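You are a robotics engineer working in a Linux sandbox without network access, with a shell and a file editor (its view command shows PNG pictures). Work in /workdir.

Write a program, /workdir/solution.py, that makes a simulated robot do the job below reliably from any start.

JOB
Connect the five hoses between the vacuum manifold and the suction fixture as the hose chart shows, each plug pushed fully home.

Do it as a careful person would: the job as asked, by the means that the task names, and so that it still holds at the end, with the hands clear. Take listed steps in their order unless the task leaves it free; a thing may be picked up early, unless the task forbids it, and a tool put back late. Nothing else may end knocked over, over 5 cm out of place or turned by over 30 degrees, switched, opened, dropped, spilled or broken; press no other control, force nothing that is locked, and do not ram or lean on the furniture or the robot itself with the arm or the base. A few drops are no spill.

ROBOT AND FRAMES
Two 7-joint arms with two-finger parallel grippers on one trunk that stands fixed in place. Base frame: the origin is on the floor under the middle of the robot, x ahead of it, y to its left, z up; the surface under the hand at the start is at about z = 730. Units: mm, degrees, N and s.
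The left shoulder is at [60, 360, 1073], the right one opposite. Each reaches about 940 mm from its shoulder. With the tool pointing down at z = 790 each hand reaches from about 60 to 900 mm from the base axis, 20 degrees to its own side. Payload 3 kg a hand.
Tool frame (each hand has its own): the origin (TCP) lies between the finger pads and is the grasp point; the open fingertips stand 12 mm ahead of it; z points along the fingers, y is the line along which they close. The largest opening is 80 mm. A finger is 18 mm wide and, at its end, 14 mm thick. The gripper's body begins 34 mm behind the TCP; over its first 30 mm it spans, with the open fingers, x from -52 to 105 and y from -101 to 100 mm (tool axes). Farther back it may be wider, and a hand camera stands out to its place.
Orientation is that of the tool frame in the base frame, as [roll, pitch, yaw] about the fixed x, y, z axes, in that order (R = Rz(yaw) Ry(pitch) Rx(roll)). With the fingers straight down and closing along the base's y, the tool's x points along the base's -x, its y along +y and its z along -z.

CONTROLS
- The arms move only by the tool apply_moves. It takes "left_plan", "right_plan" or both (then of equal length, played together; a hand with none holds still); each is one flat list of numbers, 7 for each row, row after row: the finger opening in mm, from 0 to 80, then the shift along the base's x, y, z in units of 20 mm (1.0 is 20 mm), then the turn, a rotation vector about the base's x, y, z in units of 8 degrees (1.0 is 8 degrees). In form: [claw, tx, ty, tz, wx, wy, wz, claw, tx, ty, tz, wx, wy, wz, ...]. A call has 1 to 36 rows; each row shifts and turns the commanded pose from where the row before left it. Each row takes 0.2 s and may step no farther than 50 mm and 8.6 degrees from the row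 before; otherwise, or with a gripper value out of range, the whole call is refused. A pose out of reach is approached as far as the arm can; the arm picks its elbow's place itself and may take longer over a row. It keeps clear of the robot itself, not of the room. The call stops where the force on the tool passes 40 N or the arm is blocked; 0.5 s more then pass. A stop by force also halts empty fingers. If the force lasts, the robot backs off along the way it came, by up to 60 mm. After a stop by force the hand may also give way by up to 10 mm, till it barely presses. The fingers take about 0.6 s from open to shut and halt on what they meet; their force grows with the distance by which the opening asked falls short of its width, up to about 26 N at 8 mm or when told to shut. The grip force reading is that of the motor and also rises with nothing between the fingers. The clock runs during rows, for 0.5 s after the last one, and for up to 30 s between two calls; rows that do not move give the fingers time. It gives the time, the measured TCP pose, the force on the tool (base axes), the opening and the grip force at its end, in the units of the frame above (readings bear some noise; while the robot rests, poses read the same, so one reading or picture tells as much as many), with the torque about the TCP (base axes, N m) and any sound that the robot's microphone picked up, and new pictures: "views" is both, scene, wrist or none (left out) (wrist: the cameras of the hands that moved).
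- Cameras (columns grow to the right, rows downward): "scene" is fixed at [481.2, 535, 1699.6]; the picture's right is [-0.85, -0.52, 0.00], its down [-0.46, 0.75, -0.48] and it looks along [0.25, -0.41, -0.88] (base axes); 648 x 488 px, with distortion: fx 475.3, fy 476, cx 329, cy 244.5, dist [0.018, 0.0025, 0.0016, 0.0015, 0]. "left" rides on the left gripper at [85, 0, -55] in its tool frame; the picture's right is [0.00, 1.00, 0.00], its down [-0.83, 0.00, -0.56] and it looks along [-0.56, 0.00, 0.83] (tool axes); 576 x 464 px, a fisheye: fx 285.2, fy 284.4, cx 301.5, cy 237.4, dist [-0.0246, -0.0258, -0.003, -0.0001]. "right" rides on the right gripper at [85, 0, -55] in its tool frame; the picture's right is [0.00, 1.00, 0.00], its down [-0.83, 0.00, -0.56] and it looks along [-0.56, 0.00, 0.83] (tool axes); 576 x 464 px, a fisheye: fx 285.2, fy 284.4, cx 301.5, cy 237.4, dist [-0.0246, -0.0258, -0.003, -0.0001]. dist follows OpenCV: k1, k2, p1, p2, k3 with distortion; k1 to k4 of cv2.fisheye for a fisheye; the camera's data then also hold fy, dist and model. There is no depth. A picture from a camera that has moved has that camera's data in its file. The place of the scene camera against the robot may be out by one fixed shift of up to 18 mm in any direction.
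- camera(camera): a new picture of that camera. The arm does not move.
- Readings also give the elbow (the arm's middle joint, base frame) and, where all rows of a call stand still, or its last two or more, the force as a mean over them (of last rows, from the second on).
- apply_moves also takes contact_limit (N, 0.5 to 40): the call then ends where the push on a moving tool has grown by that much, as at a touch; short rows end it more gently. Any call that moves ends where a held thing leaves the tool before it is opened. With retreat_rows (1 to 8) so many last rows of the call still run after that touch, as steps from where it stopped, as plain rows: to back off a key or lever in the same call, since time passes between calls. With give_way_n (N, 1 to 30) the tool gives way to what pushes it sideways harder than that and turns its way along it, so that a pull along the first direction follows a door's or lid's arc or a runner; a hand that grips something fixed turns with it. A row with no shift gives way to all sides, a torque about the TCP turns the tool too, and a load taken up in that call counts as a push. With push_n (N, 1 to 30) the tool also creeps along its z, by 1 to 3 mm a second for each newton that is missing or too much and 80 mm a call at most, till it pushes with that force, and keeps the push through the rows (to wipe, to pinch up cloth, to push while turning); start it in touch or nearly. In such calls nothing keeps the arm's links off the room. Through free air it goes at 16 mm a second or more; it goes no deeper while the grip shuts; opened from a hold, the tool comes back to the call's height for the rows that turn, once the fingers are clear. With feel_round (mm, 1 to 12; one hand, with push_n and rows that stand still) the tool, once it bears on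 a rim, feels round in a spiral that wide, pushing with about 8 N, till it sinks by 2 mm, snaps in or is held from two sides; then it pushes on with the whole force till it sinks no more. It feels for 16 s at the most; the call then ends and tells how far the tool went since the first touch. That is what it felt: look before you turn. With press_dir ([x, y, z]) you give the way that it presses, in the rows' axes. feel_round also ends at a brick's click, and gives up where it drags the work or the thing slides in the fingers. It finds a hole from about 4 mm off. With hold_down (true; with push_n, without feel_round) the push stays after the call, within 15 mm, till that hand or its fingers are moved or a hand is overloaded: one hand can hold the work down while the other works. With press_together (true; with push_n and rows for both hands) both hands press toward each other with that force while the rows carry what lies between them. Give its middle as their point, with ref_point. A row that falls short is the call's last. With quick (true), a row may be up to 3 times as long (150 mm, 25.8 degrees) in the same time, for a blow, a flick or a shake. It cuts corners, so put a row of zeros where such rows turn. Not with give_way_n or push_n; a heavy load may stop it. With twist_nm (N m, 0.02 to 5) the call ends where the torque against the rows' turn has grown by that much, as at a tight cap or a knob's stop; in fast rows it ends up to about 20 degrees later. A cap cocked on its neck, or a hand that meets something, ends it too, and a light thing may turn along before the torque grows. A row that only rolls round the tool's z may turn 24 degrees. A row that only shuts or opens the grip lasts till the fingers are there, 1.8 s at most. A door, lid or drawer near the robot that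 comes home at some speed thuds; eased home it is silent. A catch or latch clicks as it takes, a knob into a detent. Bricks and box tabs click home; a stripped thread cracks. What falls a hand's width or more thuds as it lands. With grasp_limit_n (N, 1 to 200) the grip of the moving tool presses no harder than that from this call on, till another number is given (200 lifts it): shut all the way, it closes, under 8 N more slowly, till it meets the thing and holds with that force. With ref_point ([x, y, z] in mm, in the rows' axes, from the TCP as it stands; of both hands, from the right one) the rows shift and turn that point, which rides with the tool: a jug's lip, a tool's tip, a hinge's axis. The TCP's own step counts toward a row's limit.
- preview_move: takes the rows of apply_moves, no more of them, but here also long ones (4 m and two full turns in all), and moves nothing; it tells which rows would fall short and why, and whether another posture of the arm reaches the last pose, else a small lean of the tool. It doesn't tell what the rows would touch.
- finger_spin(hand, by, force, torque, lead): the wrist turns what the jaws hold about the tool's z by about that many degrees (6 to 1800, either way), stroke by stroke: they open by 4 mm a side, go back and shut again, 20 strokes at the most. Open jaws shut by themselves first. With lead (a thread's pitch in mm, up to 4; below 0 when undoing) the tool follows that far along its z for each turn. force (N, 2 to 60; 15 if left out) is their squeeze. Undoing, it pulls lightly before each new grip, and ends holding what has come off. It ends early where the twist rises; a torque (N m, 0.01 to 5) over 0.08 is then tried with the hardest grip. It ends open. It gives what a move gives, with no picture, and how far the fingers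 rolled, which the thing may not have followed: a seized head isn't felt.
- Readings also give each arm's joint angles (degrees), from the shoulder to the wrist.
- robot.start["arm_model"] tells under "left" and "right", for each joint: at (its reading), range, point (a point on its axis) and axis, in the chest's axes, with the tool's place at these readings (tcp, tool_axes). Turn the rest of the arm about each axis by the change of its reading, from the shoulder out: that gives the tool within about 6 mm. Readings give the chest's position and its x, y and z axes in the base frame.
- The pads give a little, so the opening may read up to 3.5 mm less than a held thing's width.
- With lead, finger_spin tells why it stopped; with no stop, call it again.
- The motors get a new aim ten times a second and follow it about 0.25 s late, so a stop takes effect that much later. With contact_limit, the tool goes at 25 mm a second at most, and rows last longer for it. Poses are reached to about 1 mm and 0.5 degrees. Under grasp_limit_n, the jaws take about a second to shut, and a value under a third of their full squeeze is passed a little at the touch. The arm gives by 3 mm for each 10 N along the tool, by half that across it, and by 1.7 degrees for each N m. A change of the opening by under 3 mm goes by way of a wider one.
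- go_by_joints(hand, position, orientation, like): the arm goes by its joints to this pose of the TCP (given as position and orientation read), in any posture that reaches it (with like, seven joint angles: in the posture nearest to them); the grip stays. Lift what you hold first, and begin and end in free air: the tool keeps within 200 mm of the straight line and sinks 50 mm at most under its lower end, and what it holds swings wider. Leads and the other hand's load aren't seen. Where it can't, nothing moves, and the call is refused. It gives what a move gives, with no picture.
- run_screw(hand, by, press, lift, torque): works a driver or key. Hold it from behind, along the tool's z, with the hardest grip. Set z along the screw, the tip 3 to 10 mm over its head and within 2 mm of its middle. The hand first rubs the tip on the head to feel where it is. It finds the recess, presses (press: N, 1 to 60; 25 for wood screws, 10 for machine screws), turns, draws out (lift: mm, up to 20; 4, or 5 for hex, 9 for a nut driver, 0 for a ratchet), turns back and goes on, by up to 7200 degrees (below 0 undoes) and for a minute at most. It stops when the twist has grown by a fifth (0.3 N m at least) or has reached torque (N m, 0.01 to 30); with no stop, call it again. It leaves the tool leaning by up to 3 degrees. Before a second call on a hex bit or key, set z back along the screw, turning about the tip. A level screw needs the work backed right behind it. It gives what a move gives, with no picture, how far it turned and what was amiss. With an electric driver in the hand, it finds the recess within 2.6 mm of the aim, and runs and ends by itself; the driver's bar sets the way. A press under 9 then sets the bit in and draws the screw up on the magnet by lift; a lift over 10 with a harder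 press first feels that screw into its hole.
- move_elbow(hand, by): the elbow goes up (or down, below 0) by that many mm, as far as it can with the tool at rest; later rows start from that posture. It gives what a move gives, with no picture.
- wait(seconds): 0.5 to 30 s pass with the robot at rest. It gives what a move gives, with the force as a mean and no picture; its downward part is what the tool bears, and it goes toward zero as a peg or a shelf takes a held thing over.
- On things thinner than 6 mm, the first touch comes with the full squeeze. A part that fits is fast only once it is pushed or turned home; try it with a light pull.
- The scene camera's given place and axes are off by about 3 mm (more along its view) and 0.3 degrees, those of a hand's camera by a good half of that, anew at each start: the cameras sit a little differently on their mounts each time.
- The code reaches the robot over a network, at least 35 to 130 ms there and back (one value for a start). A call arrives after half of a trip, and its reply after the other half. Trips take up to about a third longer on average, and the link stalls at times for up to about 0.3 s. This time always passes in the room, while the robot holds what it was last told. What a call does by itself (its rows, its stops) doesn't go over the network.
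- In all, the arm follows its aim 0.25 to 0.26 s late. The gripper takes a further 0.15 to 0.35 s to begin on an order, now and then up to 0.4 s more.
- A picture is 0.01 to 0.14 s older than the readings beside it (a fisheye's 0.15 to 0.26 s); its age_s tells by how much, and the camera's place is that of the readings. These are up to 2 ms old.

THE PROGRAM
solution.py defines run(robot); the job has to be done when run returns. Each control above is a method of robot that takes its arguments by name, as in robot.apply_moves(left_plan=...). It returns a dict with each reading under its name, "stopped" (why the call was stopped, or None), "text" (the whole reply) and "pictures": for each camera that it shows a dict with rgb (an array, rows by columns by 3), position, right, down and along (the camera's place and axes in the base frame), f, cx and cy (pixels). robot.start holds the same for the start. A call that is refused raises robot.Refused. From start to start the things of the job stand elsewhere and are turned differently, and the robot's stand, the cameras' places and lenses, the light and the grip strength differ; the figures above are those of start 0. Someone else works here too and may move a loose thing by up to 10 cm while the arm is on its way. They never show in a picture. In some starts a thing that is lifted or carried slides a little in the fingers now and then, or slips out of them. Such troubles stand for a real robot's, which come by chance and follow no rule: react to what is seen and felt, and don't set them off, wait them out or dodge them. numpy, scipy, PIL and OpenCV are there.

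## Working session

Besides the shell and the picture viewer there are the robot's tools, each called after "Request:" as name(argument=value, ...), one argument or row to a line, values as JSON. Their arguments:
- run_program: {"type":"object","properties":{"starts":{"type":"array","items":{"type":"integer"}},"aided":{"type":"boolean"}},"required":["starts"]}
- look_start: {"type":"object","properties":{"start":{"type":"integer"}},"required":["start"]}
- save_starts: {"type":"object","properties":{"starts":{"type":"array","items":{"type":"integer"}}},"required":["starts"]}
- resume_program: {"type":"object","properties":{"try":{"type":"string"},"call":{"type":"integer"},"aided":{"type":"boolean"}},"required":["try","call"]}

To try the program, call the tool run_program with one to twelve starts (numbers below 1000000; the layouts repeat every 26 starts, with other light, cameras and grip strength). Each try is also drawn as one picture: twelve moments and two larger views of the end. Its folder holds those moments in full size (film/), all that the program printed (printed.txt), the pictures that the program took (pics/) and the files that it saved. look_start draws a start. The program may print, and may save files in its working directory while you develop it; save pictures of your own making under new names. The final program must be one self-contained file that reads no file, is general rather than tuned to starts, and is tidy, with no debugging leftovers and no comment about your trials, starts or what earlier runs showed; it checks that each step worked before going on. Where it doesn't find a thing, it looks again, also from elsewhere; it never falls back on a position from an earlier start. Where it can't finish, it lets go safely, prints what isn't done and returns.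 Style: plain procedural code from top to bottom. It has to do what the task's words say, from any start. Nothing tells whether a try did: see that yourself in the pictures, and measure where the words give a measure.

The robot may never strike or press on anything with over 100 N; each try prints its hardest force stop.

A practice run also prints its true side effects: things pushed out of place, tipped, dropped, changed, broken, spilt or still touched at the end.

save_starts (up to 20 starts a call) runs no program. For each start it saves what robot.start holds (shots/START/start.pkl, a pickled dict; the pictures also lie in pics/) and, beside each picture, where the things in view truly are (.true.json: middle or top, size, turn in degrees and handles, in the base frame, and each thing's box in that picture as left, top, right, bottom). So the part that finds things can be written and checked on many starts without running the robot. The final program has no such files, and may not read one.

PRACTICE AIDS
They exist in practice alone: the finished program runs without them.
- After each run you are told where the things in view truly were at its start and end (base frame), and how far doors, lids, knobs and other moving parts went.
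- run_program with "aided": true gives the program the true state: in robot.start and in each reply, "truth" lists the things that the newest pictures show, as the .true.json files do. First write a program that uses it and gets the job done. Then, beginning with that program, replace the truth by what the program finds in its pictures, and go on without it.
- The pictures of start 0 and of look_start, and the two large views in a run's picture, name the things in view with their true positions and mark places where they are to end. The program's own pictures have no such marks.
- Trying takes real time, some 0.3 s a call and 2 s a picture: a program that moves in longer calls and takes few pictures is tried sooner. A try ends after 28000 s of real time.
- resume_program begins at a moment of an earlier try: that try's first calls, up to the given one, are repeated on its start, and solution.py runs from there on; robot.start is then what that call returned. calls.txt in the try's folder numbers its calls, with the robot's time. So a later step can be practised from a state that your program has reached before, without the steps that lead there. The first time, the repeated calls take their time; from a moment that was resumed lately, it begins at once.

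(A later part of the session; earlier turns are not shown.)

View /workdir/v/a.png

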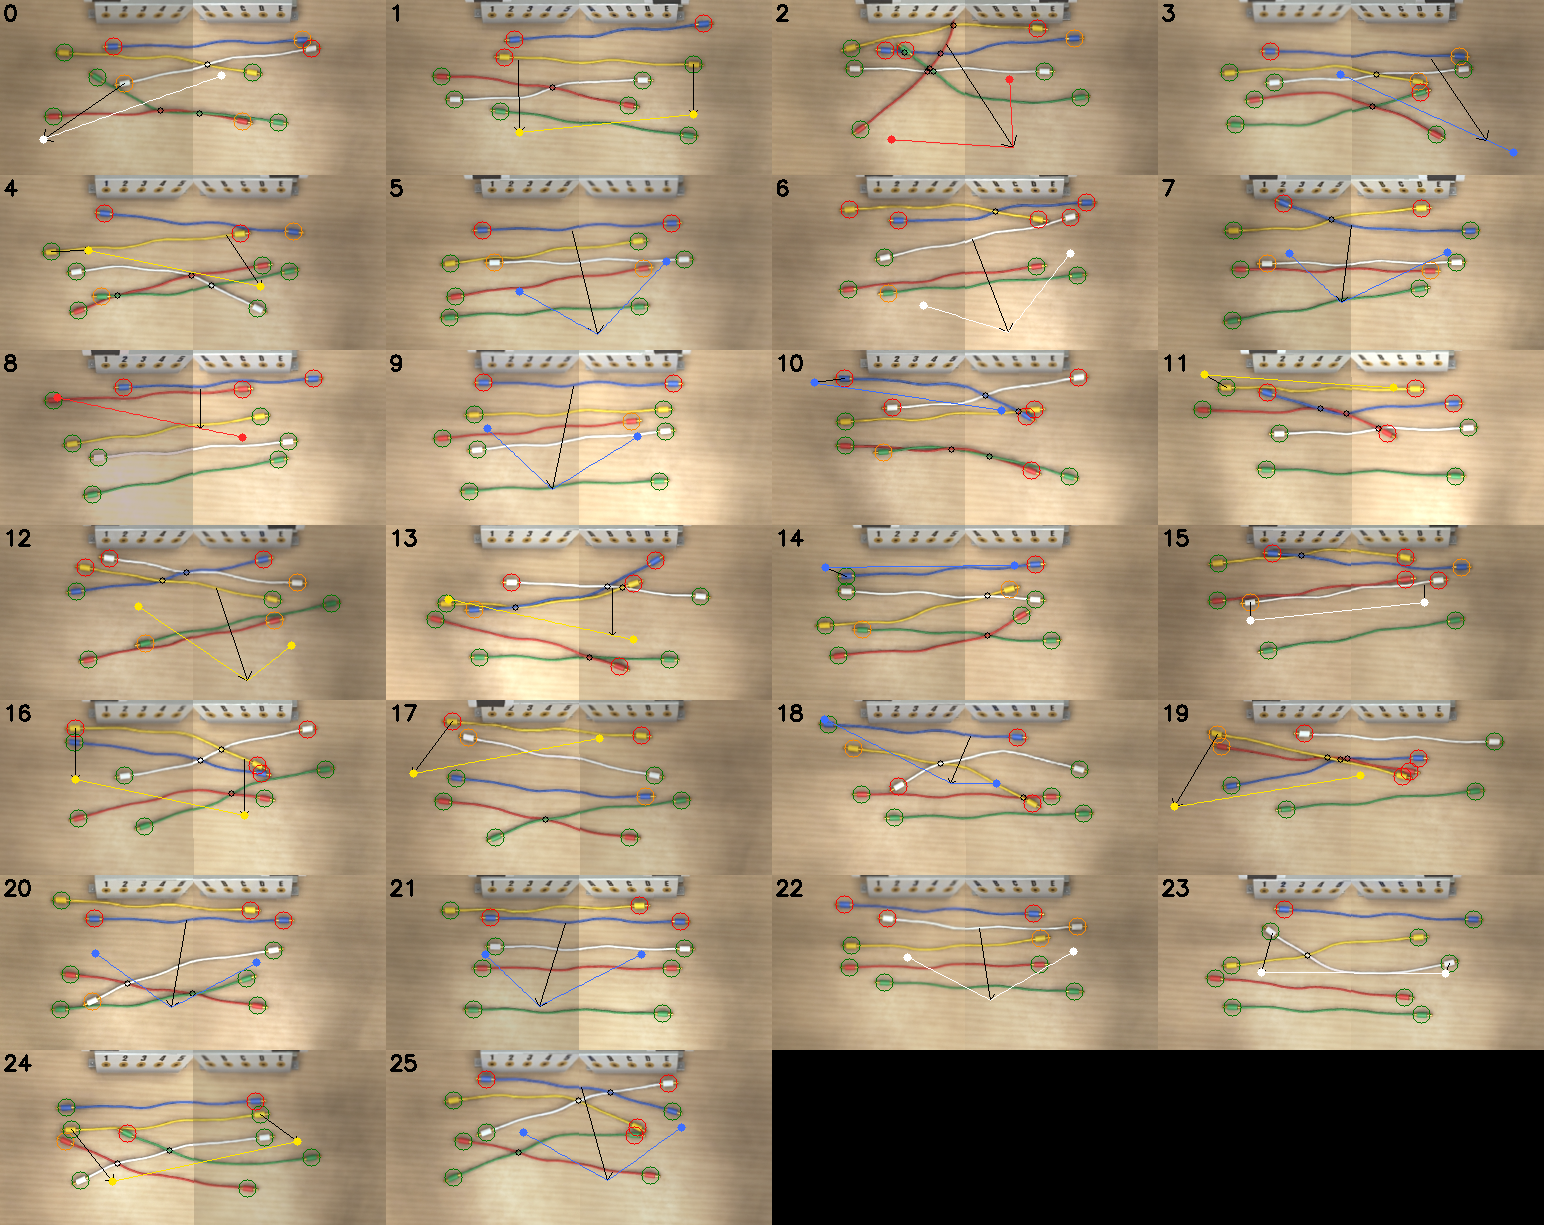

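```bash
cd /workdir && wc -l src/*.py && cat src/a_base.py src/e_hand.py
```

```text
  293 src/a_base.py
  143 src/b_ports.py
   93 src/c_chart.py
  215 src/d_table.py
  173 src/e_hand.py
  299 src/f_plan.py
  219 src/g_act.py
  113 src/h_main.py
 1548 total
"""Connect five hoses between the manifold and the fixture as the wall chart shows.

The hand cameras measure the ten ports, read the chart and map the hoses on the table. The plugs
are then picked up one by one and pushed home. A plug that cannot be gripped where it lies is first
drawn to a free place by its hose. Units are mm, degrees and N; places are in the base frame.
"""
from functools import lru_cache, reduce
from itertools import product

import cv2
import numpy as np
from scipy import ndimage
from scipy.optimize import least_squares, linear_sum_assignment
from scipy.spatial.transform import Rotation
from scipy.stats import theilslopes

HANDS = ("left", "right")
SIDE = {"left": 1, "right": -1}
OTHER = {"left": "right", "right": "left"}
UP = np.array([0.0, 0.0, 1.0])
TABLE_GUESS, WRIST_LENGTH = 730.0, 210.0
SHOULDER = {hand: np.array([60.0, SIDE[hand] * 360.0, 1073.0]) for hand in HANDS}

# Sizes of the parts. Along a plug, 0 is the middle of its coloured sleeve and the tip is ahead.
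PORT_PITCH, PORT_HEIGHT, RING_RADIUS = 45.0, 40.0, 11.0
BLOCK_HALF, BLOCK_TOP = 115.0, 80.0
SLEEVE_RADIUS, SLEEVE_HALF, TIP_END, BARB_END = 8.0, 14.0, 30.0, -22.0
HOSE_RADIUS, HOSE_LENGTH = 3.0, 490.0
SPAN = HOSE_LENGTH - 2 * BARB_END    # from sleeve to sleeve

# A plug is carried with the fingers leaning toward its tip, holding it a little behind the sleeve's middle.
GRIP_TILT, GRIP_BEHIND, GRIP_OPENING = 18.0, 5.0, 22.0
HANDS_APART, TRAVEL_HEIGHT, CARRY_HEIGHT = 320.0, 180.0, 75.0
HOME_GAP, NEAR_PLUG, MAX_STEPS = 1.8, 120.0, 70
ONE_MOVE = 120.0    # the planner's cost of having to shift a hose once more

# Boxes (depth behind the face, way to the left, height) that hold each block and what stands behind it.
FURNITURE = {"left": [((0, -115, 0), (300, 115, 80)),       # manifold and supply pipe
                      ((12, -135, 0), (45, 135, 6)),        # its feet
                      ((12, 38, 0), (300, 92, 152))],       # gauge
             "right": [((0, -115, 0), (300, 115, 80)),      # port block of the fixture
                       ((8, -135, 0), (300, 135, 12)),      # base plate
                       ((45, -90, 0), (300, 90, 160)),      # workpiece, its near side
                       ((75, -125, 0), (300, 125, 160))]}   # workpiece and suction cups

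# How far to its side, from the gap between the blocks, each hand meets a wall or the machine next to the table.
WALL = {"left": 675.0, "right": 600.0}

# Boxes of the hand in its tool frame, without the fingers.
HAND = [((-20, -101, -105), (20, 101, -34)),    # body
        ((-53, -30, -82), (-33, 30, -44)),      # connector
        ((20, -28, -85), (95, 28, -49)),        # camera
        ((95, -28, -85), (107, 28, -58)),
        ((-50, -50, -180), (50, 50, -105))]     # wrist

# Colours as log(red/green) and log(blue/green), taken relative to the wood of the table.
COLOURS = ("red", "yellow", "green", "blue", "white")
CHROMA = {"red": (0.78, 0.16), "yellow": (-0.02, -0.85), "green": (-0.78, -0.25),
          "blue": (-0.44, 0.74), "white": (-0.17, 0.21), "brass": (0.2, -0.75)}

arms = {}     # per hand: commanded pose, last reading, correction of the camera mount
bench = {}    # table height, port blocks and chart, as measured
seated = {}   # per (side, colour) of a plug in its port: the gap that it showed when it was pushed home
missed = []   # (hand, colour, place) of the grips that did not work


# ---------------------------------------------------------------- geometry and cameras

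def heading(yaw):
    """Level unit vector(s) at the given yaw."""
    a = np.radians(yaw)
    return np.stack([np.cos(a), np.sin(a), np.zeros_like(a)], -1)


def yaw_of(vector):
    return np.degrees(np.arctan2(vector[..., 1], vector[..., 0]))


def wrap(angle):
    return (angle + 180.0) % 360.0 - 180.0


def unit(vector):
    return vector / (np.linalg.norm(vector, axis=-1, keepdims=True) + 1e-12)


def level_distance(first, second):
    return np.linalg.norm((first - second)[..., :2], axis=-1)


def tool_axes(yaw, tilt):
    """Tool orientation with the fingers leaning by tilt toward yaw and the camera behind them."""
    return Rotation.from_euler("yz", [-tilt, yaw], degrees=True).as_matrix() @ np.diag([-1.0, 1.0, -1.0])


def bench_point(distance, sideways, height):
    """The place so far in front of the port faces, left of the gap between the blocks and over the table."""
    return bench["origin"] - distance * heading(bench["yaw"]) + sideways * heading(bench["yaw"] + 90.0) + height * UP


def on_bench(points):
    """The reverse of bench_point."""
    offset = np.asarray(points) - bench["origin"]
    return -offset @ heading(bench["yaw"]), offset @ heading(bench["yaw"] + 90.0), offset[..., 2]


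def remount(picture, mount):
    """The picture with its camera shifted and turned by the mount's error."""
    axes = np.array([picture["right"], picture["down"], picture["along"]], float)
    turned = Rotation.from_rotvec(mount[3:], degrees=True).as_matrix() @ axes
    return dict(picture, eye=np.asarray(picture["position"], float) + mount[:3] @ axes, axes=turned)


def project(view, points):
    """Pixels of points in a fisheye view."""
    q = (np.asarray(points) - view["eye"]) @ view["axes"].T
    k = view["dist"]
    r = np.hypot(q[..., 0], q[..., 1]) + 1e-9
    t = np.minimum(np.arctan2(r, q[..., 2]), 1.4)
    t2 = t * t
    scale = t * (1 + t2 * (k[0] + t2 * (k[1] + t2 * (k[2] + t2 * k[3])))) / r
    return np.stack([view["f"] * q[..., 0] * scale + view["cx"], view["fy"] * q[..., 1] * scale + view["cy"]], -1)


def rays(view, pixels):
    """Unit directions of pixels in a fisheye view."""
    pixels = np.asarray(pixels, float)
    x, y = (pixels[..., 0] - view["cx"]) / view["f"], (pixels[..., 1] - view["cy"]) / view["fy"]
    k = view["dist"]
    r = np.hypot(x, y) + 1e-12
    t = r
    for _ in range(12):
        t2 = t * t
        t = np.minimum(r / (1 + t2 * (k[0] + t2 * (k[1] + t2 * (k[2] + t2 * k[3])))), 1.4)
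    return np.stack([np.sin(t) * x / r, np.sin(t) * y / r, np.cos(t)], -1) @ view["axes"]


def in_clear_view(view, pixels):
    """Whether pixels lie inside the lens circle and short of the hand's own fingers."""
    x, y = (pixels[..., 0] - view["cx"]) / view["f"], (pixels[..., 1] - view["cy"]) / view["fy"]
    return (np.hypot(x, y) < 0.93) & (y < 0.23) & (pixels[..., 1] > 1)


def sample(image, pixels):
    """Values of an image at a two-dimensional array of pixels."""
    pixels = pixels.astype(np.float32)
    return cv2.remap(image, pixels[..., 0], pixels[..., 1], cv2.INTER_LINEAR, borderMode=cv2.BORDER_REPLICATE)


def enlarged(coarse, factor, shape):
    """A layer that was worked out at every factor-th point, for all points."""
    v, u = np.indices(shape, np.float32) / factor
    return sample(coarse.astype(np.float32), np.stack([u, v], -1))


def plane_grid(origin, across, down, columns, rows):
    """Points of a plane, as rows by columns by 3."""
    return origin + np.asarray(columns)[None, :, None] * across + np.asarray(rows)[:, None, None] * down


def wood_colour(view):
    """Colour of the table in a view: the median of what lies ahead of the robot."""
    points = plane_grid(TABLE_GUESS * UP, heading(0.0), heading(90.0), np.arange(300, 750, 6), np.arange(-500, 600, 6))
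    pixels = project(view, points)
    return np.median(sample(view["rgb"], pixels)[in_clear_view(view, pixels)], 0) + 1.0


def tints(rgb, wood):
    """log(red/green), log(blue/green) and log(green) of colours, relative to the wood."""
    level = np.log(rgb.astype(np.float32) / wood.astype(np.float32) + 0.02)
    return np.stack([level[..., 0] - level[..., 1], level[..., 2] - level[..., 1], level[..., 1]], -1)


def colour_shares(shade):
    """For each hose colour and for brass, how much of it (0 to 1) each pixel shows."""
    shares = {}
    for name, chroma in CHROMA.items():
        size = float(np.hypot(*chroma))
        along = (shade[..., 0] * chroma[0] + shade[..., 1] * chroma[1]) / size
        beside = np.abs(shade[..., 0] * chroma[1] - shade[..., 1] * chroma[0]) / size
        purity = np.clip((0.75 * along + 0.06 - beside) / (0.3 * np.abs(along) + 0.03), 0, 1)
        shares[name] = np.clip((along / size - 0.15) / 0.6, 0, 1) * purity
    shares["white"] *= 1 - np.clip(2.5 * cv2.dilate(shares["blue"] - 0.45, np.ones((5, 5), np.uint8)), 0, 1)
    shares["blue"] *= 1 - shares["white"] * (shade[..., 2] > -0.15)
    return shares


def look(robot, hand):
    """A new picture from the hand's camera, with its corrected place and its colours."""
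    arm = arms[hand]
    view = remount(robot.camera(camera=hand)["pictures"][hand], arm["mount"])
    if arm["wood"] is None:
        arm["wood"] = wood_colour(view)
    view["tints"] = tints(view["rgb"], arm["wood"])
    return view


# ---------------------------------------------------------------- motion

def measured_pose(hand, reply):
    return (np.array(reply[hand + "_position"], float),
            Rotation.from_euler("xyz", reply[hand + "_orientation"], degrees=True).as_matrix())


def take_reading(hand, reply, resume):
    """Keep a reply; where the hand did not get to its aim, go on from where it is."""
    arm = arms[hand]
    arm["reply"] = reply
    arm["at"], arm["at_axes"] = measured_pose(hand, reply)
    if resume:
        arm["aim"], arm["axes"] = arm["at"], arm["at_axes"]
        across = arm["axes"][:, 1]
        arm["yaw"] += wrap(yaw_of(across) - 90.0 - arm["yaw"])
        arm["tilt"] = np.degrees(np.arctan2(arm["axes"][:, 2] @ heading(arm["yaw"]), -arm["axes"][2, 2]))


def rows_to(arm, position, yaw, tilt, count):
    """So many equal rows that take the arm's commanded pose to the given one."""
    rows = []
    for share in np.arange(1, count + 1) / count:
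        axes = tool_axes(arm["yaw"] + share * (yaw - arm["yaw"]), arm["tilt"] + share * (tilt - arm["tilt"]))
        turn = Rotation.from_matrix(axes @ arm["axes"].T).as_rotvec(degrees=True)
        turn *= min(1.0, 8.5 / (np.linalg.norm(turn) + 1e-9))
        rows.append([arm["opening"], *((position - arm["aim"]) / count / 20.0), *(turn / 8.0)])
        arm["axes"] = Rotation.from_rotvec(turn, degrees=True).as_matrix() @ arm["axes"]
    arm.update(aim=np.array(position, float), yaw=float(yaw), tilt=float(tilt))
    return rows


def move_hands(robot, paths, step=40.0, settle=0, **options):
    """Take the hands, in step, through their (position, yaw, tilt) poses. True if they got to the last.

    After two or more settling rows, later moves count from the measured pose, which takes out the arm's error.
    """
    rows = {hand: [] for hand in paths}
    for poses in zip(*paths.values()):
        needed = [max(np.linalg.norm(position - arms[hand]["aim"]) / step,
                      np.hypot(yaw - arms[hand]["yaw"], tilt - arms[hand]["tilt"]) / 7.5)
                  for hand, (position, yaw, tilt) in zip(paths, poses)]
        for hand, pose in zip(paths, poses):
            rows[hand] += rows_to(arms[hand], *pose, int(max(needed)) + 1)
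    for hand in paths:
        rows[hand] += [[arms[hand]["opening"], 0, 0, 0, 0, 0, 0]] * settle
    for first in range(0, max(map(len, rows.values())), 36):
        plans = {hand + "_plan": np.ravel(rows[hand][first:first + 36]).tolist() for hand in paths}
        reply = robot.apply_moves(**plans, **options)
        if reply["stopped"]:
            break
    arrived = not reply["stopped"] and all(np.linalg.norm(measured_pose(hand, reply)[0] - arms[hand]["aim"]) < 8.0 for hand in paths)
    for hand in paths:
        take_reading(hand, reply, settle >= 2 or not arrived)
    return arrived


def move(robot, hand, path, **options):
    return move_hands(robot, {hand: path}, **options)


def swing(robot, hand, place, yaw, tilt):
    """Take a hand through free air by its joints, into the posture with the elbow up. False if that is refused.

    Straight moves let the elbow wander, in time against the walls; this brings it back.
    """
    bearing = yaw_of(place - SHOULDER[hand])
    posture = [-SIDE[hand] * bearing, 15.0, 0.0, 130.0, 0.0, 45.0, SIDE[hand] * (yaw - bearing)]
    orientation = Rotation.from_matrix(tool_axes(yaw, tilt)).as_euler("xyz", degrees=True)
    try:
        reply = robot.go_by_joints(hand=hand, position=place.tolist(), orientation=orientation.tolist(), like=np.array(posture).tolist())
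    except robot.Refused:
        return False
    arms[hand].update(aim=place, yaw=yaw)
    take_reading(hand, reply, True)
    return True


def shift(robot, hand, by, **options):
    """Move the hand by a vector without turning it."""
    arm = arms[hand]
    return move(robot, hand, [(arm["aim"] + by, arm["yaw"], arm["tilt"])], **options)


def set_opening(robot, hand, opening):
    """Open or shut the fingers; gives the opening that they come to."""
    arms[hand]["opening"] = opening
    move(robot, hand, [], settle=1)
    return arms[hand]["reply"][hand + "_opening"]


def wake_arms(robot):
    """Take over the arms where they stand. The fingers shut with the first move, out of the cameras' way."""
    for hand in HANDS:
        arms[hand] = dict(yaw=0.0, opening=0.0, mount=np.zeros(6), wood=None)
        take_reading(hand, robot.start, True)

# ---------------------------------------------------------------- room for the hand

@lru_cache
def hand_outline(opening):
    """Points on the edges of the hand, in its tool frame."""
    half = opening / 2
    fingers = [((-9, side * half, z0), (9, side * (half + thick), z1))
               for side in (1, -1) for thick, z0, z1 in ((14, -8, 12), (26, -34, -8))]
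    points = []
    for low, high in HAND + fingers:
        steps = [np.linspace(a, b, int(abs(b - a) / 12) + 2) for a, b in zip(low, high)]
        grid = np.stack(np.meshgrid(*steps), -1).reshape(-1, 3)
        points.append(grid[((grid == low) | (grid == high)).sum(1) >= 2])
    return np.vstack(points)


def clearance(place, yaw, tilt, opening=GRIP_OPENING):
    """Least distance of the hand from the furniture and from the seated plugs."""
    points = place + hand_outline(opening) @ tool_axes(yaw, tilt).T
    least = np.inf
    for side in HANDS:
        across = [(2 - bench["chart"][side][colour]) * PORT_PITCH for at, colour in seated if at == side]
        boxes = np.array(FURNITURE[side] + [((-55, y - 8, 0), (0, y + 8, PORT_HEIGHT + 8)) for y in across], float)
        local = block_frame(side, points)[:, None]
        least = min(least, np.maximum(boxes[:, 0] - local, local - boxes[:, 1]).max(-1).min())
    return least


def strain(hand, place, yaw, tilt, spare=0.0):
    """How far (mm or degrees) poses lie beyond the arm's reach, the wrist's travel or the room by the walls.

    Fingers that lean the way of the forearm need more distance from the shoulder, or the wrist would fold over.
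    """
    wrist = place - WRIST_LENGTH * np.sin(np.radians(tilt)) * heading(yaw)
    radius, roll = level_distance(wrist, SHOULDER[hand]), SIDE[hand] * (yaw - yaw_of(wrist - SHOULDER[hand]))
    nearest = 305.0 + 8.0 * tilt * np.maximum(np.cos(np.radians(roll)), 0.0)
    outward = SIDE[hand] * on_bench(place)[1] + 125.0 - WALL[hand]
    return np.maximum(np.max([nearest - radius, radius - 785.0, roll - 135.0, -200.0 - roll, outward], 0) + spare, 0.0)


def within_reach(hand, place, yaw, tilt):
    """The yaw, taken the way round that the wrist allows, at which the hand gets to that pose; else None."""
    return next((way for way in (wrap(yaw), wrap(yaw) - SIDE[hand] * 360.0) if strain(hand, place, way, tilt) == 0), None)


def tip_height(tilt):
    """How high the tool's origin is when the fingertips all but touch the table."""
    return 12.0 * np.cos(np.radians(tilt)) + 9.0 * abs(np.sin(np.radians(tilt))) + 0.5


def at_height(place, height):
    return np.array([place[0], place[1], bench["table"] + height])


def height_of(place):
    return place[2] - bench["table"]


def travel(robot, poses, **options):
    """Take empty hands to their poses, above everything that stands on the table."""
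    def raised(place):
        return at_height(place, max(height_of(place), TRAVEL_HEIGHT))

    low = {hand: [(raised(arms[hand]["aim"]), arms[hand]["yaw"], arms[hand]["tilt"])]
           for hand in poses if height_of(arms[hand]["aim"]) < TRAVEL_HEIGHT - 10.0}
    if low:
        move_hands(robot, low)
    for hand, (place, yaw, tilt) in poses.items():
        swing(robot, hand, raised(place), yaw, tilt)
    return move_hands(robot, {hand: [(raised(pose[0]), *pose[1:]), pose] for hand, pose in poses.items()}, **options)


def holding(hand):
    """Whether the shut fingers have something between them."""
    return arms[hand]["opening"] == 0 and arms[hand]["reply"][hand + "_opening"] > 2.0


def make_room(robot, hand, places):
    """Draw the other hand aside, if it is empty and this one is to work at these places."""
    other = OTHER[hand]
    needed = max(SIDE[other] * on_bench(place)[1] for place in places) + HANDS_APART
    if needed > SIDE[other] * on_bench(arms[other]["aim"])[1] and not holding(other):
        lacking = max(needed - 400.0, 0.0)
        travel(robot, {other: (bench_point(200.0 + lacking / 2, SIDE[other] * (needed + 20.0 - lacking), 330.0 + lacking), bench["yaw"], 0.0)})


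# ---------------------------------------------------------------- looking

def survey_pose(hand, variant=0):
    distance, sideways, height = ((150, 250, 330), (290, 210, 310), (110, 170, 300), (230, 330, 360))[variant % 4]
    return bench_point(distance, SIDE[hand] * sideways, height), bench["yaw"], -15.0


def survey(robot, variant):
    """Look down with both hands, from a second pose too if a plug is missing. Gives the plan and the loose ends."""
    views = []
    for pose in (variant, variant + 1):
        travel(robot, {hand: survey_pose(hand, pose) for hand in HANDS}, settle=3)
        views += [look(robot, hand) for hand in HANDS]
        table = mark_plugs(table_map(views, bench["origin"][:2] - [530.0, 600.0], (730, 1300)))
        ends = [end for colour in COLOURS for end in loose_ends(table, colour)]
        if sum(end["plug"] is not None for end in ends) + len(seated) == 2 * len(COLOURS):
            break
    return table, ends


def port_gaps(robot):
    """For each (side, colour) with its plug in the port, how far that stands off the face, seen from straight above."""
    travel(robot, {hand: (bench_point(2 * SLEEVE_HALF + 1.0, SIDE[hand] * 185.0, TRAVEL_HEIGHT), bench["yaw"] + SIDE[hand] * 90.0, 0.0)
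                   for hand in HANDS}, settle=3)
    views = {hand: look(robot, hand) for hand in HANDS}
    gaps = {(side, colour): seat_gap(views[side], side, colour) for side in HANDS for colour in COLOURS}
    return {key: gap for key, gap in gaps.items() if gap is not None}


def close_look(robot, grip):
    """Two views of a grip's place, from above to its right and to its left. None if the hand does not get there."""
    hand, yaw = grip["hand"], grip["yaw"]
    arms[hand]["opening"] = grip["opening"]
    pairs = [strip(at_height(grip["place"], 140.0), yaw, [ahead], [aside - 50.0, aside + 50.0])[0]
             for aside in (0.0, 45.0, -45.0, 70.0, -70.0) for ahead in (85.0, 50.0, 20.0, -15.0)]
    places = min(pairs, key=lambda pair: sum(strain(hand, place, yaw, 0.0) + 100.0 * (clearance(place, yaw, 0.0) < 10.0) for place in pair))
    if not travel(robot, {hand: (places[0], yaw, 0.0)}, settle=3):
        return None
    first = look(robot, hand)
    move(robot, hand, [(places[1], yaw, 0.0)], step=35.0, settle=3)
    return first, look(robot, hand)


def near_map(views, place, height=SLEEVE_RADIUS):
    return table_map(views, place[:2] - 100.0, (200, 200), height)


def triangulate(views, places, yaw):
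    """The true place of a point on a line along the yaw, which two views show at these places on one level."""
    across = heading(yaw + 90.0)
    slants = [(place - view["eye"]) / (place - view["eye"])[2] for place, view in zip(places, views)]
    rise = (places[1] - places[0]) @ across / ((slants[0] - slants[1]) @ across)
    return (places[0] + places[1] + rise * (slants[0] + slants[1])) / 2


def locate_plug(views, plug):
    """The plug, with its true height, from two close views; None if it no longer lies about there."""
    for height in (SLEEVE_RADIUS, 25.0, 45.0):
        found = [[new for new in find_plugs(near_map([view], plug["place"], height), plug["colour"])
                  if level_distance(new["place"], plug["place"]) < 45.0 and abs(wrap(new["yaw"] - plug["yaw"])) < 35.0]
                 for view in views]
        if all(found):
            first, second = found[0][0], found[1][0]
            place = triangulate(views, [first["place"], second["place"]], plug["yaw"])
            if SLEEVE_RADIUS - 4.0 < height_of(place) < 70.0:
                return dict(first, place=place, yaw=first["yaw"] + wrap(second["yaw"] - first["yaw"]) / 2)
    return None


def locate_hose(views, colour, spot, yaw):
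    """The true place and yaw of the hose that runs past a spot, from two close views; None if it is not seen there."""
    along, across = np.arange(-16.0, 16.1, 4.0), np.arange(-40.0, 40.1, 1.0)
    places, slopes = [], []
    for view in views:
        shares = lookup(near_map([view], spot), colour, strip(spot, yaw, along, across))
        shares = shares * (shares > 0.6 * shares.max(1, keepdims=True))
        rows = shares.max(1) > 0.5
        if rows.sum() < 6:
            return None
        slope, offset = theilslopes(shares[rows] @ across / shares[rows].sum(1), along[rows], method="joint")[:2]
        places.append(at_height(spot + offset * heading(yaw + 90.0), SLEEVE_RADIUS))
        slopes.append(slope)
    yaw += np.degrees(np.arctan(np.mean(slopes)))
    place = triangulate(views, places, yaw)
    return (place, yaw) if -4.0 < height_of(place) < 90.0 else None
```

```bash
cd /workdir && cat src/f_plan.py
```

```text
# ---------------------------------------------------------------- choosing grips

def crowded(table, layer, place, yaw, along, inner, outer):
    """Whether a layer shows anything to the left or right of a place, between these distances."""
    across = np.arange(inner, outer + 0.1, 1.5)
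    points = strip(place, yaw, np.arange(along[0], along[1] + 0.1, 2.0), np.r_[across, -across])
    return (lookup(table, layer, points) > 0.45).sum() > 2


def covered(table, plug, along):
    """Whether a hose of another colour lies over this stretch of a plug's sleeve."""
    points = strip(plug["place"], plug["yaw"], np.arange(along[0], along[1] + 0.1, 2.0), [-3.0, 0.0, 3.0])
    return any((lookup(table, colour, points) > lookup(table, plug["colour"], points) + 0.3).sum() > 2 for colour in COLOURS)


def by_connected(table, colour, place, yaw, opening):
    """Whether the fingers would come close to a connected hose other than this one."""
    return any(crowded(table, other, place, yaw, (-14, 14), 0.0, opening / 2 + 19.0) for other in {key[1] for key in seated} - {colour})


def has_missed(hand, colour, place):
    return any(miss[:2] == (hand, colour) and level_distance(miss[2], place) < 22.0 for miss in missed)


def firm_grip(table, plug, hand, side):
    """The grip with which the hand can take a plug that lies flat and free straight to a port, or None.

    Where the wrist does not turn far enough, the fingers come askew and turn the plug as they shut.
    """
    place = at_height(plug["place"] - GRIP_BEHIND * heading(plug["yaw"]), tip_height(GRIP_TILT))
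    if height_of(plug["place"]) > SLEEVE_RADIUS + 4.5 or covered(table, plug, (-12, 12)) or has_missed(hand, plug["colour"], place):
        return None
    for askew in (0.0, 10.0, 20.0):
        yaw, opening = within_reach(hand, place, plug["yaw"] - SIDE[side] * askew, GRIP_TILT), GRIP_OPENING + 0.35 * askew
        if (yaw is not None and clearance(place, yaw, GRIP_TILT, opening) > 4.0
                and not crowded(table, "anything", place, yaw, (-9, 13), opening / 2 + 1.5, opening / 2 + 15.5)):
            return dict(hand=hand, place=place, yaw=yaw, tilt=GRIP_TILT, opening=opening, widths=(12.0, 17.5), length=GRIP_BEHIND)
    return None


def upright_grips(table, colour, place, yaw, opening, **details):
    """The hands and yaws with which upright fingers can straddle a line, the handiest first."""
    grips = []
    for way in () if by_connected(table, colour, place, yaw, opening) else (yaw, yaw + 180.0):
        room = clearance(place, way, 0.0, opening)
        for hand in HANDS:
            reached = within_reach(hand, place, way, 0.0)
            if room > 4.0 and reached is not None and not has_missed(hand, colour, place):
                awkward = (0.2 * abs(reached) + 1.5 * strain(hand, place, reached, 0.0, 25.0)
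                           - 0.3 * SIDE[hand] * np.clip(on_bench(place)[1], -150, 150) - min(room, 15.0))
                grips.append(dict(details, hand=hand, place=place, yaw=reached, tilt=0.0, opening=opening, awkward=awkward))
    return sorted(grips, key=lambda grip: grip["awkward"])


def pinch_grips(table, plug):
    """Grips on the upper half of a sleeve, with the fingertips just above any hoses that lie beside it."""
    level = max(height_of(plug["place"]) - 2.0, SLEEVE_RADIUS)
    for behind in (0.0, 6.0, -6.0, 10.0):
        place = plug["place"] - behind * heading(plug["yaw"])
        beside = (place, plug["yaw"], (-10, 10), 12.0, GRIP_OPENING / 2 + 15.0)
        if level < 20.0 and crowded(table, "bulky", *beside) or covered(table, plug, (-behind - 6, -behind + 6)):
            continue
        for tips in (6.5,) if crowded(table, "anything", *beside) else (2.0, 6.5):
            grips = upright_grips(table, plug["colour"], at_height(place, tip_height(0) + max(tips, level - 4.0)), plug["yaw"],
                                  GRIP_OPENING, widths=(11.0, 17.5), length=behind, shared=False)
            if grips:
                return grips
    return []


def lifting_grip(table, plug, hands, side):
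    """The best grip with which one of these hands can begin to take the plug to its port without coiling the hose."""
    pinches = [grip for grip in pinch_grips(table, plug) if abs(wrap(grip["yaw"] - plug["yaw"])) < 1.0]
    for hand in hands:
        for grip in [firm_grip(table, plug, hand, side)] + pinches:
            if grip and grip["hand"] == hand and SIDE[side] * grip["yaw"] > -60.0:
                return grip
    return None


def straddles(table, colour, spot, yaw, length):
    """Grips on a hose at a spot where the fingers have room. The wider ones take in a loose hose beside it."""
    for (aside, opening), askew in product(((0.0, 20.0), (4.0, 28.0), (-4.0, 28.0), (9.0, 38.0), (-9.0, 38.0)), (0.0, 15.0, -15.0)):
        place = at_height(spot + aside * heading(yaw + 90.0), max(tip_height(0), height_of(spot) - 2.0))
        around = (place, yaw + askew, (-11, 11))
        if not crowded(table, "anything", *around, opening / 2 - 1.0, opening / 2 + 15.0) and not crowded(table, "bulky", *around, 0.0, opening / 2):
            shared = any(crowded(table, other, *around, 0.0, opening / 2) for other in COLOURS if other != colour)
            grips = upright_grips(table, colour, place, yaw + askew, opening, widths=(2.5, 14.0), length=length, shared=shared, spot=spot)
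            if grips:
                return grips
    return []


def hose_grips(table, end):
    """Grips along this end's part of a hose."""
    line, grips, last = end["line"], [], -np.inf
    for i in range(4, 36 if (OTHER[end["side"]], end["colour"]) in seated else 30):
        yaw = yaw_of(line[i - 2] - line[i + 2])
        if i >= last + 3 and lookup(table, end["colour"], strip(line[i], yaw, [-8, 0, 8], [-2, 0, 2])).max(1).min() > 0.5:
            found = straddles(table, end["colour"], line[i - 1:i + 2].mean(0), yaw, 10.0 * i)[:2]
            grips += found
            last = i - 2 * found[0]["shared"] if found else last
    return grips


# ---------------------------------------------------------------- choosing where to lay a hose

def too_near(points):
    """By how much plugs at these points are too near the blocks for the hand."""
    distance, sideways, _ = on_bench(points)
    return np.clip(np.minimum(135.0 - distance, 360.0 - np.abs(sideways)), 0.0, None)


def under_loop(colour, points):
    """How deep these points lie in the area that this hose covers once it is connected."""
    left, right = (on_bench(port_of(side, colour))[1] for side in HANDS)
    distance, sideways, _ = on_bench(points)
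    across = np.abs(2 * sideways - left - right) / (left - right + 110.0)
    return 250.0 * np.clip(1 - np.cbrt((np.maximum(distance, 0.0) / 250.0) ** 3 + across ** 3), 0.0, None)


def near_edge(points):
    """How far these points reach into the table's margin."""
    distance, sideways, _ = on_bench(points)
    return np.clip(np.maximum(distance - 385.0, np.maximum(-460.0 - sideways, sideways - 500.0)), 0.0, None)


def distances_from(taken):
    return cv2.distanceTransform(1 - taken.astype(np.uint8), cv2.DIST_L2, 3)


def mark_room(table, colour):
    """Add to a plan the distance from the nearest plug, and from the nearest thing, that is no part of this hose."""
    taken = ((table["anything"] > 0.45) | (table["seen"] < 0.5)).astype(np.uint8)
    taken[cv2.dilate(table[colour], disc(7)) > 0.4] = 0
    plugs = np.zeros_like(taken)
    for plug in sum(table["plugs"].values(), []):
        if plug["colour"] == colour:
            draw_plug(taken, table, plug, 0, 20)
        else:
            draw_plug(plugs, table, plug, 1, 16)
    table["to_plug"], table["to_anything"] = distances_from(plugs), distances_from(taken | plugs)


def room_for_plug(table, layer, places, yaws):
    return lookup(table, layer, strip(places, yaws, [-20.0, -7.0, 6.0, 19.0], [0.0])).min((-2, -1))


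def dragged(end, grip, goals):
    """For each goal of the grip, the points of the hose and the yaw of its plug when it has been laid down there.

    Held near a plug, the hose swings like a rod about its far end. Held in the middle, it bows and its ends lag.
    """
    held, length, far = grip["place"], grip["length"], at_height(end["line"][-1], height_of(grip["place"]))
    anchored = (OTHER[end["side"]], end["colour"]) in seated
    if anchored:
        far = at_height(port_of(OTHER[end["side"]], end["colour"]), height_of(held))
    ways = []
    for tip, reach in ((at_height(end["line"][0], height_of(held)), length), (far, SPAN - length)):
        axis = unit(tip - held)
        aside = goals - held - np.outer((goals - held) @ axis, axis)
        way = tip - goals + aside * np.interp(reach, [150, 190, 260, 340, 420], [1.0, 0.5, 0.38, 0.12, -0.1])
        ways.append(unit(way) * np.clip(np.linalg.norm(way, axis=1, keepdims=True), level_distance(tip, held), reach) / max(reach, 1.0))
    if anchored:
        ways[1] = (far - goals) / (SPAN - length)
    if length <= NEAR_PLUG:
        chord = yaw_of(-ways[1])
        ways[0] = heading(chord + anchored * 0.5 * wrap(chord - bench["yaw"] - 180.0))
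    along = (10.0 * np.arange(len(end["line"])) - length)[:, None]
    return goals[:, None] + np.maximum(-along, 0.0) * ways[0][:, None] + np.maximum(along, 0.0) * ways[1][:, None], yaw_of(ways[0])


def chance(amount, full):
    """Grows from 0 to 1 as the amount goes from nothing to full."""
    return np.clip(amount / full, 0.0, 1.0)


def fault(amount, slope):
    """The cost of a fault: that of one more move once it is clearly there, and more as it grows."""
    return ONE_MOVE * chance(amount, 15.0) + slope * np.maximum(amount, 0.0)


def plug_costs(table, end, places, yaws, doubt):
    """How bad it is for a plug to lie at these places, give or take the doubt."""
    side, inward = end["side"], places + doubt * unit(bench_point(-100.0, 0.0, 0.0) - places)
    yaws = wrap(yaws - SIDE[side] * 90.0) + SIDE[side] * 90.0
    crowding = chance(30.0 + doubt - room_for_plug(table, "to_anything", places, yaws), 15.0 + doubt)
    jostling = chance(28.0 + doubt - room_for_plug(table, "to_plug", places, yaws), 2.0 * doubt)
    stuck = (end["grip"] is None) * chance(55.0 - level_distance(places, end["place"]), 30.0)
    looped = np.max([0.0 * yaws] + [weight * fault(under_loop(colour, inward), 0.8) for colour, weight in table["loops"].items()], 0)
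    return (fault(too_near(inward), 2.5) + ONE_MOVE * (0.4 * crowding + np.maximum(jostling, stuck)) + looped
            + fault(strain(side, places, yaws - SIDE[side] * 10.0, GRIP_TILT, doubt / 2), 1.0))


def landing_costs(table, hoses, end, after, plug_yaws, doubt):
    """How bad it is for a hose to come to lie along each of these lines, which begin at this end."""
    hose, line = hoses[end["colour"]], end["line"]
    costs = (plug_costs(table, end, after[:, 0], plug_yaws, doubt) + 6.0 * near_edge(after[:, ::4]).max(1) + too_near(after[:, ::4]).mean(1)
             + 0.8 * ONE_MOVE * chance(14.0 - lookup(table, "to_waiting", after).min(1), 8.0)
             + 0.3 * ONE_MOVE * chance(20.0 - lookup(table, "to_plug", after[:, ::2]).min(1), 10.0))
    for far_end in [other for other in hose["ends"] if other is not end]:
        costs += plug_costs(table, far_end, after[:, -1], yaw_of(after[:, -1] - after[:, -3]), doubt)
        costs += fault(HANDS_APART + 30.0 - SIDE[end["side"]] * (on_bench(after[:, 0])[1] - on_bench(after[:, -1])[1]), 1.0)
    for colour, place in hose["under"].items():
        i = level_distance(line, place).argmin()
        outward = np.maximum(on_bench(after[:, i])[0] - on_bench(line[i])[0], 0.0)
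        outermost = on_bench(hoses[colour]["ends"][0]["line"])[0].max()
        costs += 0.7 * level_distance(after[:, i], line[i]) + 4.0 * np.clip(outermost + 1.5 * outward - 440.0, 0.0, 1.5 * outward)
    return costs


def grip_cost(grip):
    return 0.3 * min(grip["length"], 150.0) + 20.0 * (grip["length"] > SLEEVE_HALF) + 150.0 * grip["shared"] + grip["awkward"]


def cheapest(costs, moves, tries):
    """The best plan among (end, grip, goals, yaws) moves with these costs: its cost and its moves. None if there is none."""
    costs[np.max([level_distance(goals, grip["place"]) for _, grip, goals, _ in moves], 0) < min(25.0 + 10.0 * tries, 80.0)] = np.inf
    for _, grip, goals, yaws in moves:
        costs[strain(grip["hand"], goals, yaws, 0.0, 3.0) > 0] = np.inf
    for i in np.argsort(costs)[:min(np.isfinite(costs).sum(), 200)]:
        if all(clearance(goals[i], yaws[i], 0.0, 30.0) > 8.0 for _, _, goals, yaws in moves):
            return (costs[i] + np.mean([grip_cost(grip) for _, grip, _, _ in moves]),
                    [(end, grip, goals[i], yaws[i]) for end, grip, goals, yaws in moves])
    return None


def along_line(grip, yaws):
    """The yaws at which the hand lies along lines of these yaws with the least turn."""
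    return grip["yaw"] + wrap(2 * (yaws - grip["yaw"])) / 2


def plan_drag(table, hoses, end, grip):
    """The best plan for moving a hose with one hand at this grip."""
    line, length, near = end["line"], grip["length"], grip["length"] <= NEAR_PLUG
    steps = np.arange(-240.0, 241.0, 12.0) * (1.0 if near else 1.2)
    goals = plane_grid(grip["place"], heading(0.0), heading(90.0), steps, steps).reshape(-1, 3)
    after, plug_yaws = dragged(end, grip, goals)
    travelled = level_distance(goals, grip["place"])
    pushed = sum(np.maximum(level_distance(grip["place"], tip) - level_distance(goals, tip), 0.0) for tip in line[[-1] if near else [0, -1]])
    costs = 0.2 * travelled + travelled ** 2 / 600.0 + 3.0 * pushed + landing_costs(table, hoses, end, after, plug_yaws, 14.0 if near else 30.0)
    if (OTHER[end["side"]], end["colour"]) in seated:
        costs[level_distance(goals, port_of(OTHER[end["side"]], end["colour"])) > SPAN - length - 70.0] = np.inf
    return cheapest(costs, [(end, grip, goals, along_line(grip, plug_yaws if near else grip["yaw"] + 0.0 * plug_yaws))], hoses[end["colour"]]["tries"])


def plan_lift(table, hoses, ends, grips):
    """The best plan for lifting a hose near both plugs and laying it down straight."""
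    left, right = (grip["place"] for grip in grips)
    free_length = SPAN - sum(grip["length"] + (18.0 if grip["length"] > SLEEVE_HALF else 0.0) for grip in grips)
    apart = max(level_distance(left, right), free_length - 14.0)
    steps, slants = np.arange(-250.0, 251.0, 10.0), np.arange(-24.0, 24.1, 6.0)
    middles = np.tile(plane_grid((left + right) / 2, heading(0.0), heading(90.0), steps[::2], steps).reshape(-1, 3), (len(slants), 1))
    yaws = bench["yaw"] + 90.0 + np.repeat(slants, len(middles) // len(slants))
    goals = [middles + SIDE[hand] * apart / 2 * heading(yaws) for hand in HANDS]
    along = np.linspace(grips[0]["length"], -apart - grips[1]["length"], len(ends[0]["line"]))
    after = goals[0][:, None] + along[:, None] * heading(yaws)[:, None]
    costs = (0.15 * (level_distance(goals[0], left) + level_distance(goals[1], right)) + 0.5 * np.abs(yaws - bench["yaw"] - 90.0)
             + landing_costs(table, hoses, ends[0], after, yaws, 8.0))
    return cheapest(costs, [(end, grip, places, along_line(grip, yaws)) for end, grip, places in zip(ends, grips, goals)], hoses[ends[0]["colour"]]["tries"])


def plan_shift(table, hoses, colour, waiting):
    """The best plan for bringing a hose to a better place, or None.

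    It is to stay off the hoses that wait to be handled, of which the last is the next to be connected.
    """
    hose = hoses[colour]
    mark_room(table, colour)
    table["to_waiting"] = distances_from(sum((table[other] > 0.6 for other in waiting if other != colour and other not in hose["under"]),
                                             np.zeros_like(table["seen"])) > 0)
    table["loops"] = {**{other: 0.4 for other in hoses if colour != waiting[-1]}, **{other: 1.2 for other in waiting[-1:] + [key[1] for key in seated]}}
    table["loops"].pop(colour, None)
    plans, pair = [], []
    for end in hose["ends"]:
        grips = hose_grips(table, end) + (pinch_grips(table, end["plug"])[:2] if end["plug"] else [])
        plans += [plan_drag(table, hoses, end, grip) for grip in grips]
        pair += sorted((grip for grip in grips if grip["hand"] == end["side"] and grip["length"] <= NEAR_PLUG and not grip["shared"]), key=grip_cost)[:1]
    if len(pair) == 2 and on_bench(pair[0]["place"])[1] - on_bench(pair[1]["place"])[1] > HANDS_APART:
        plans.append(plan_lift(table, hoses, hose["ends"], pair))
    return min(filter(None, plans), key=lambda plan: plan[0], default=None)


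def regrip_goal(table, end, grip):
    """The nearest place and yaw at which a pinched plug can be gripped firmly, with the far end left alone; or None."""
    mark_room(table, end["colour"])
    steps, far = np.arange(-120.0, 121.0, 6.0), end["line"][-1]
    goals = np.tile(plane_grid(grip["place"], heading(0.0), heading(90.0), steps, steps).reshape(-1, 3), (2, 1))
    turns = np.repeat([0.0, -SIDE[end["side"]] * 20.0], len(steps) ** 2)
    yaws = grip["yaw"] + wrap(yaw_of(goals - far) - yaw_of(grip["place"] - far)) + turns
    room, stretch = room_for_plug(table, "to_anything", goals, yaws), level_distance(goals, far) - level_distance(grip["place"], far)
    costs = level_distance(goals, grip["place"]) + np.abs(turns) + 4.0 * np.abs(stretch) + 4.0 * np.maximum(40.0 - room, 0.0) + 5.0 * near_edge(goals)
    costs[(room < 28.0) | (stretch > 10.0) | (strain(grip["hand"], goals, yaws, GRIP_TILT) > 0)] = np.inf
    for i in np.argsort(costs)[:min(np.isfinite(costs).sum(), 300)]:
        if clearance(at_height(goals[i], tip_height(GRIP_TILT)), yaws[i], GRIP_TILT) > 8.0:
            return goals[i], yaws[i]
    return None
```

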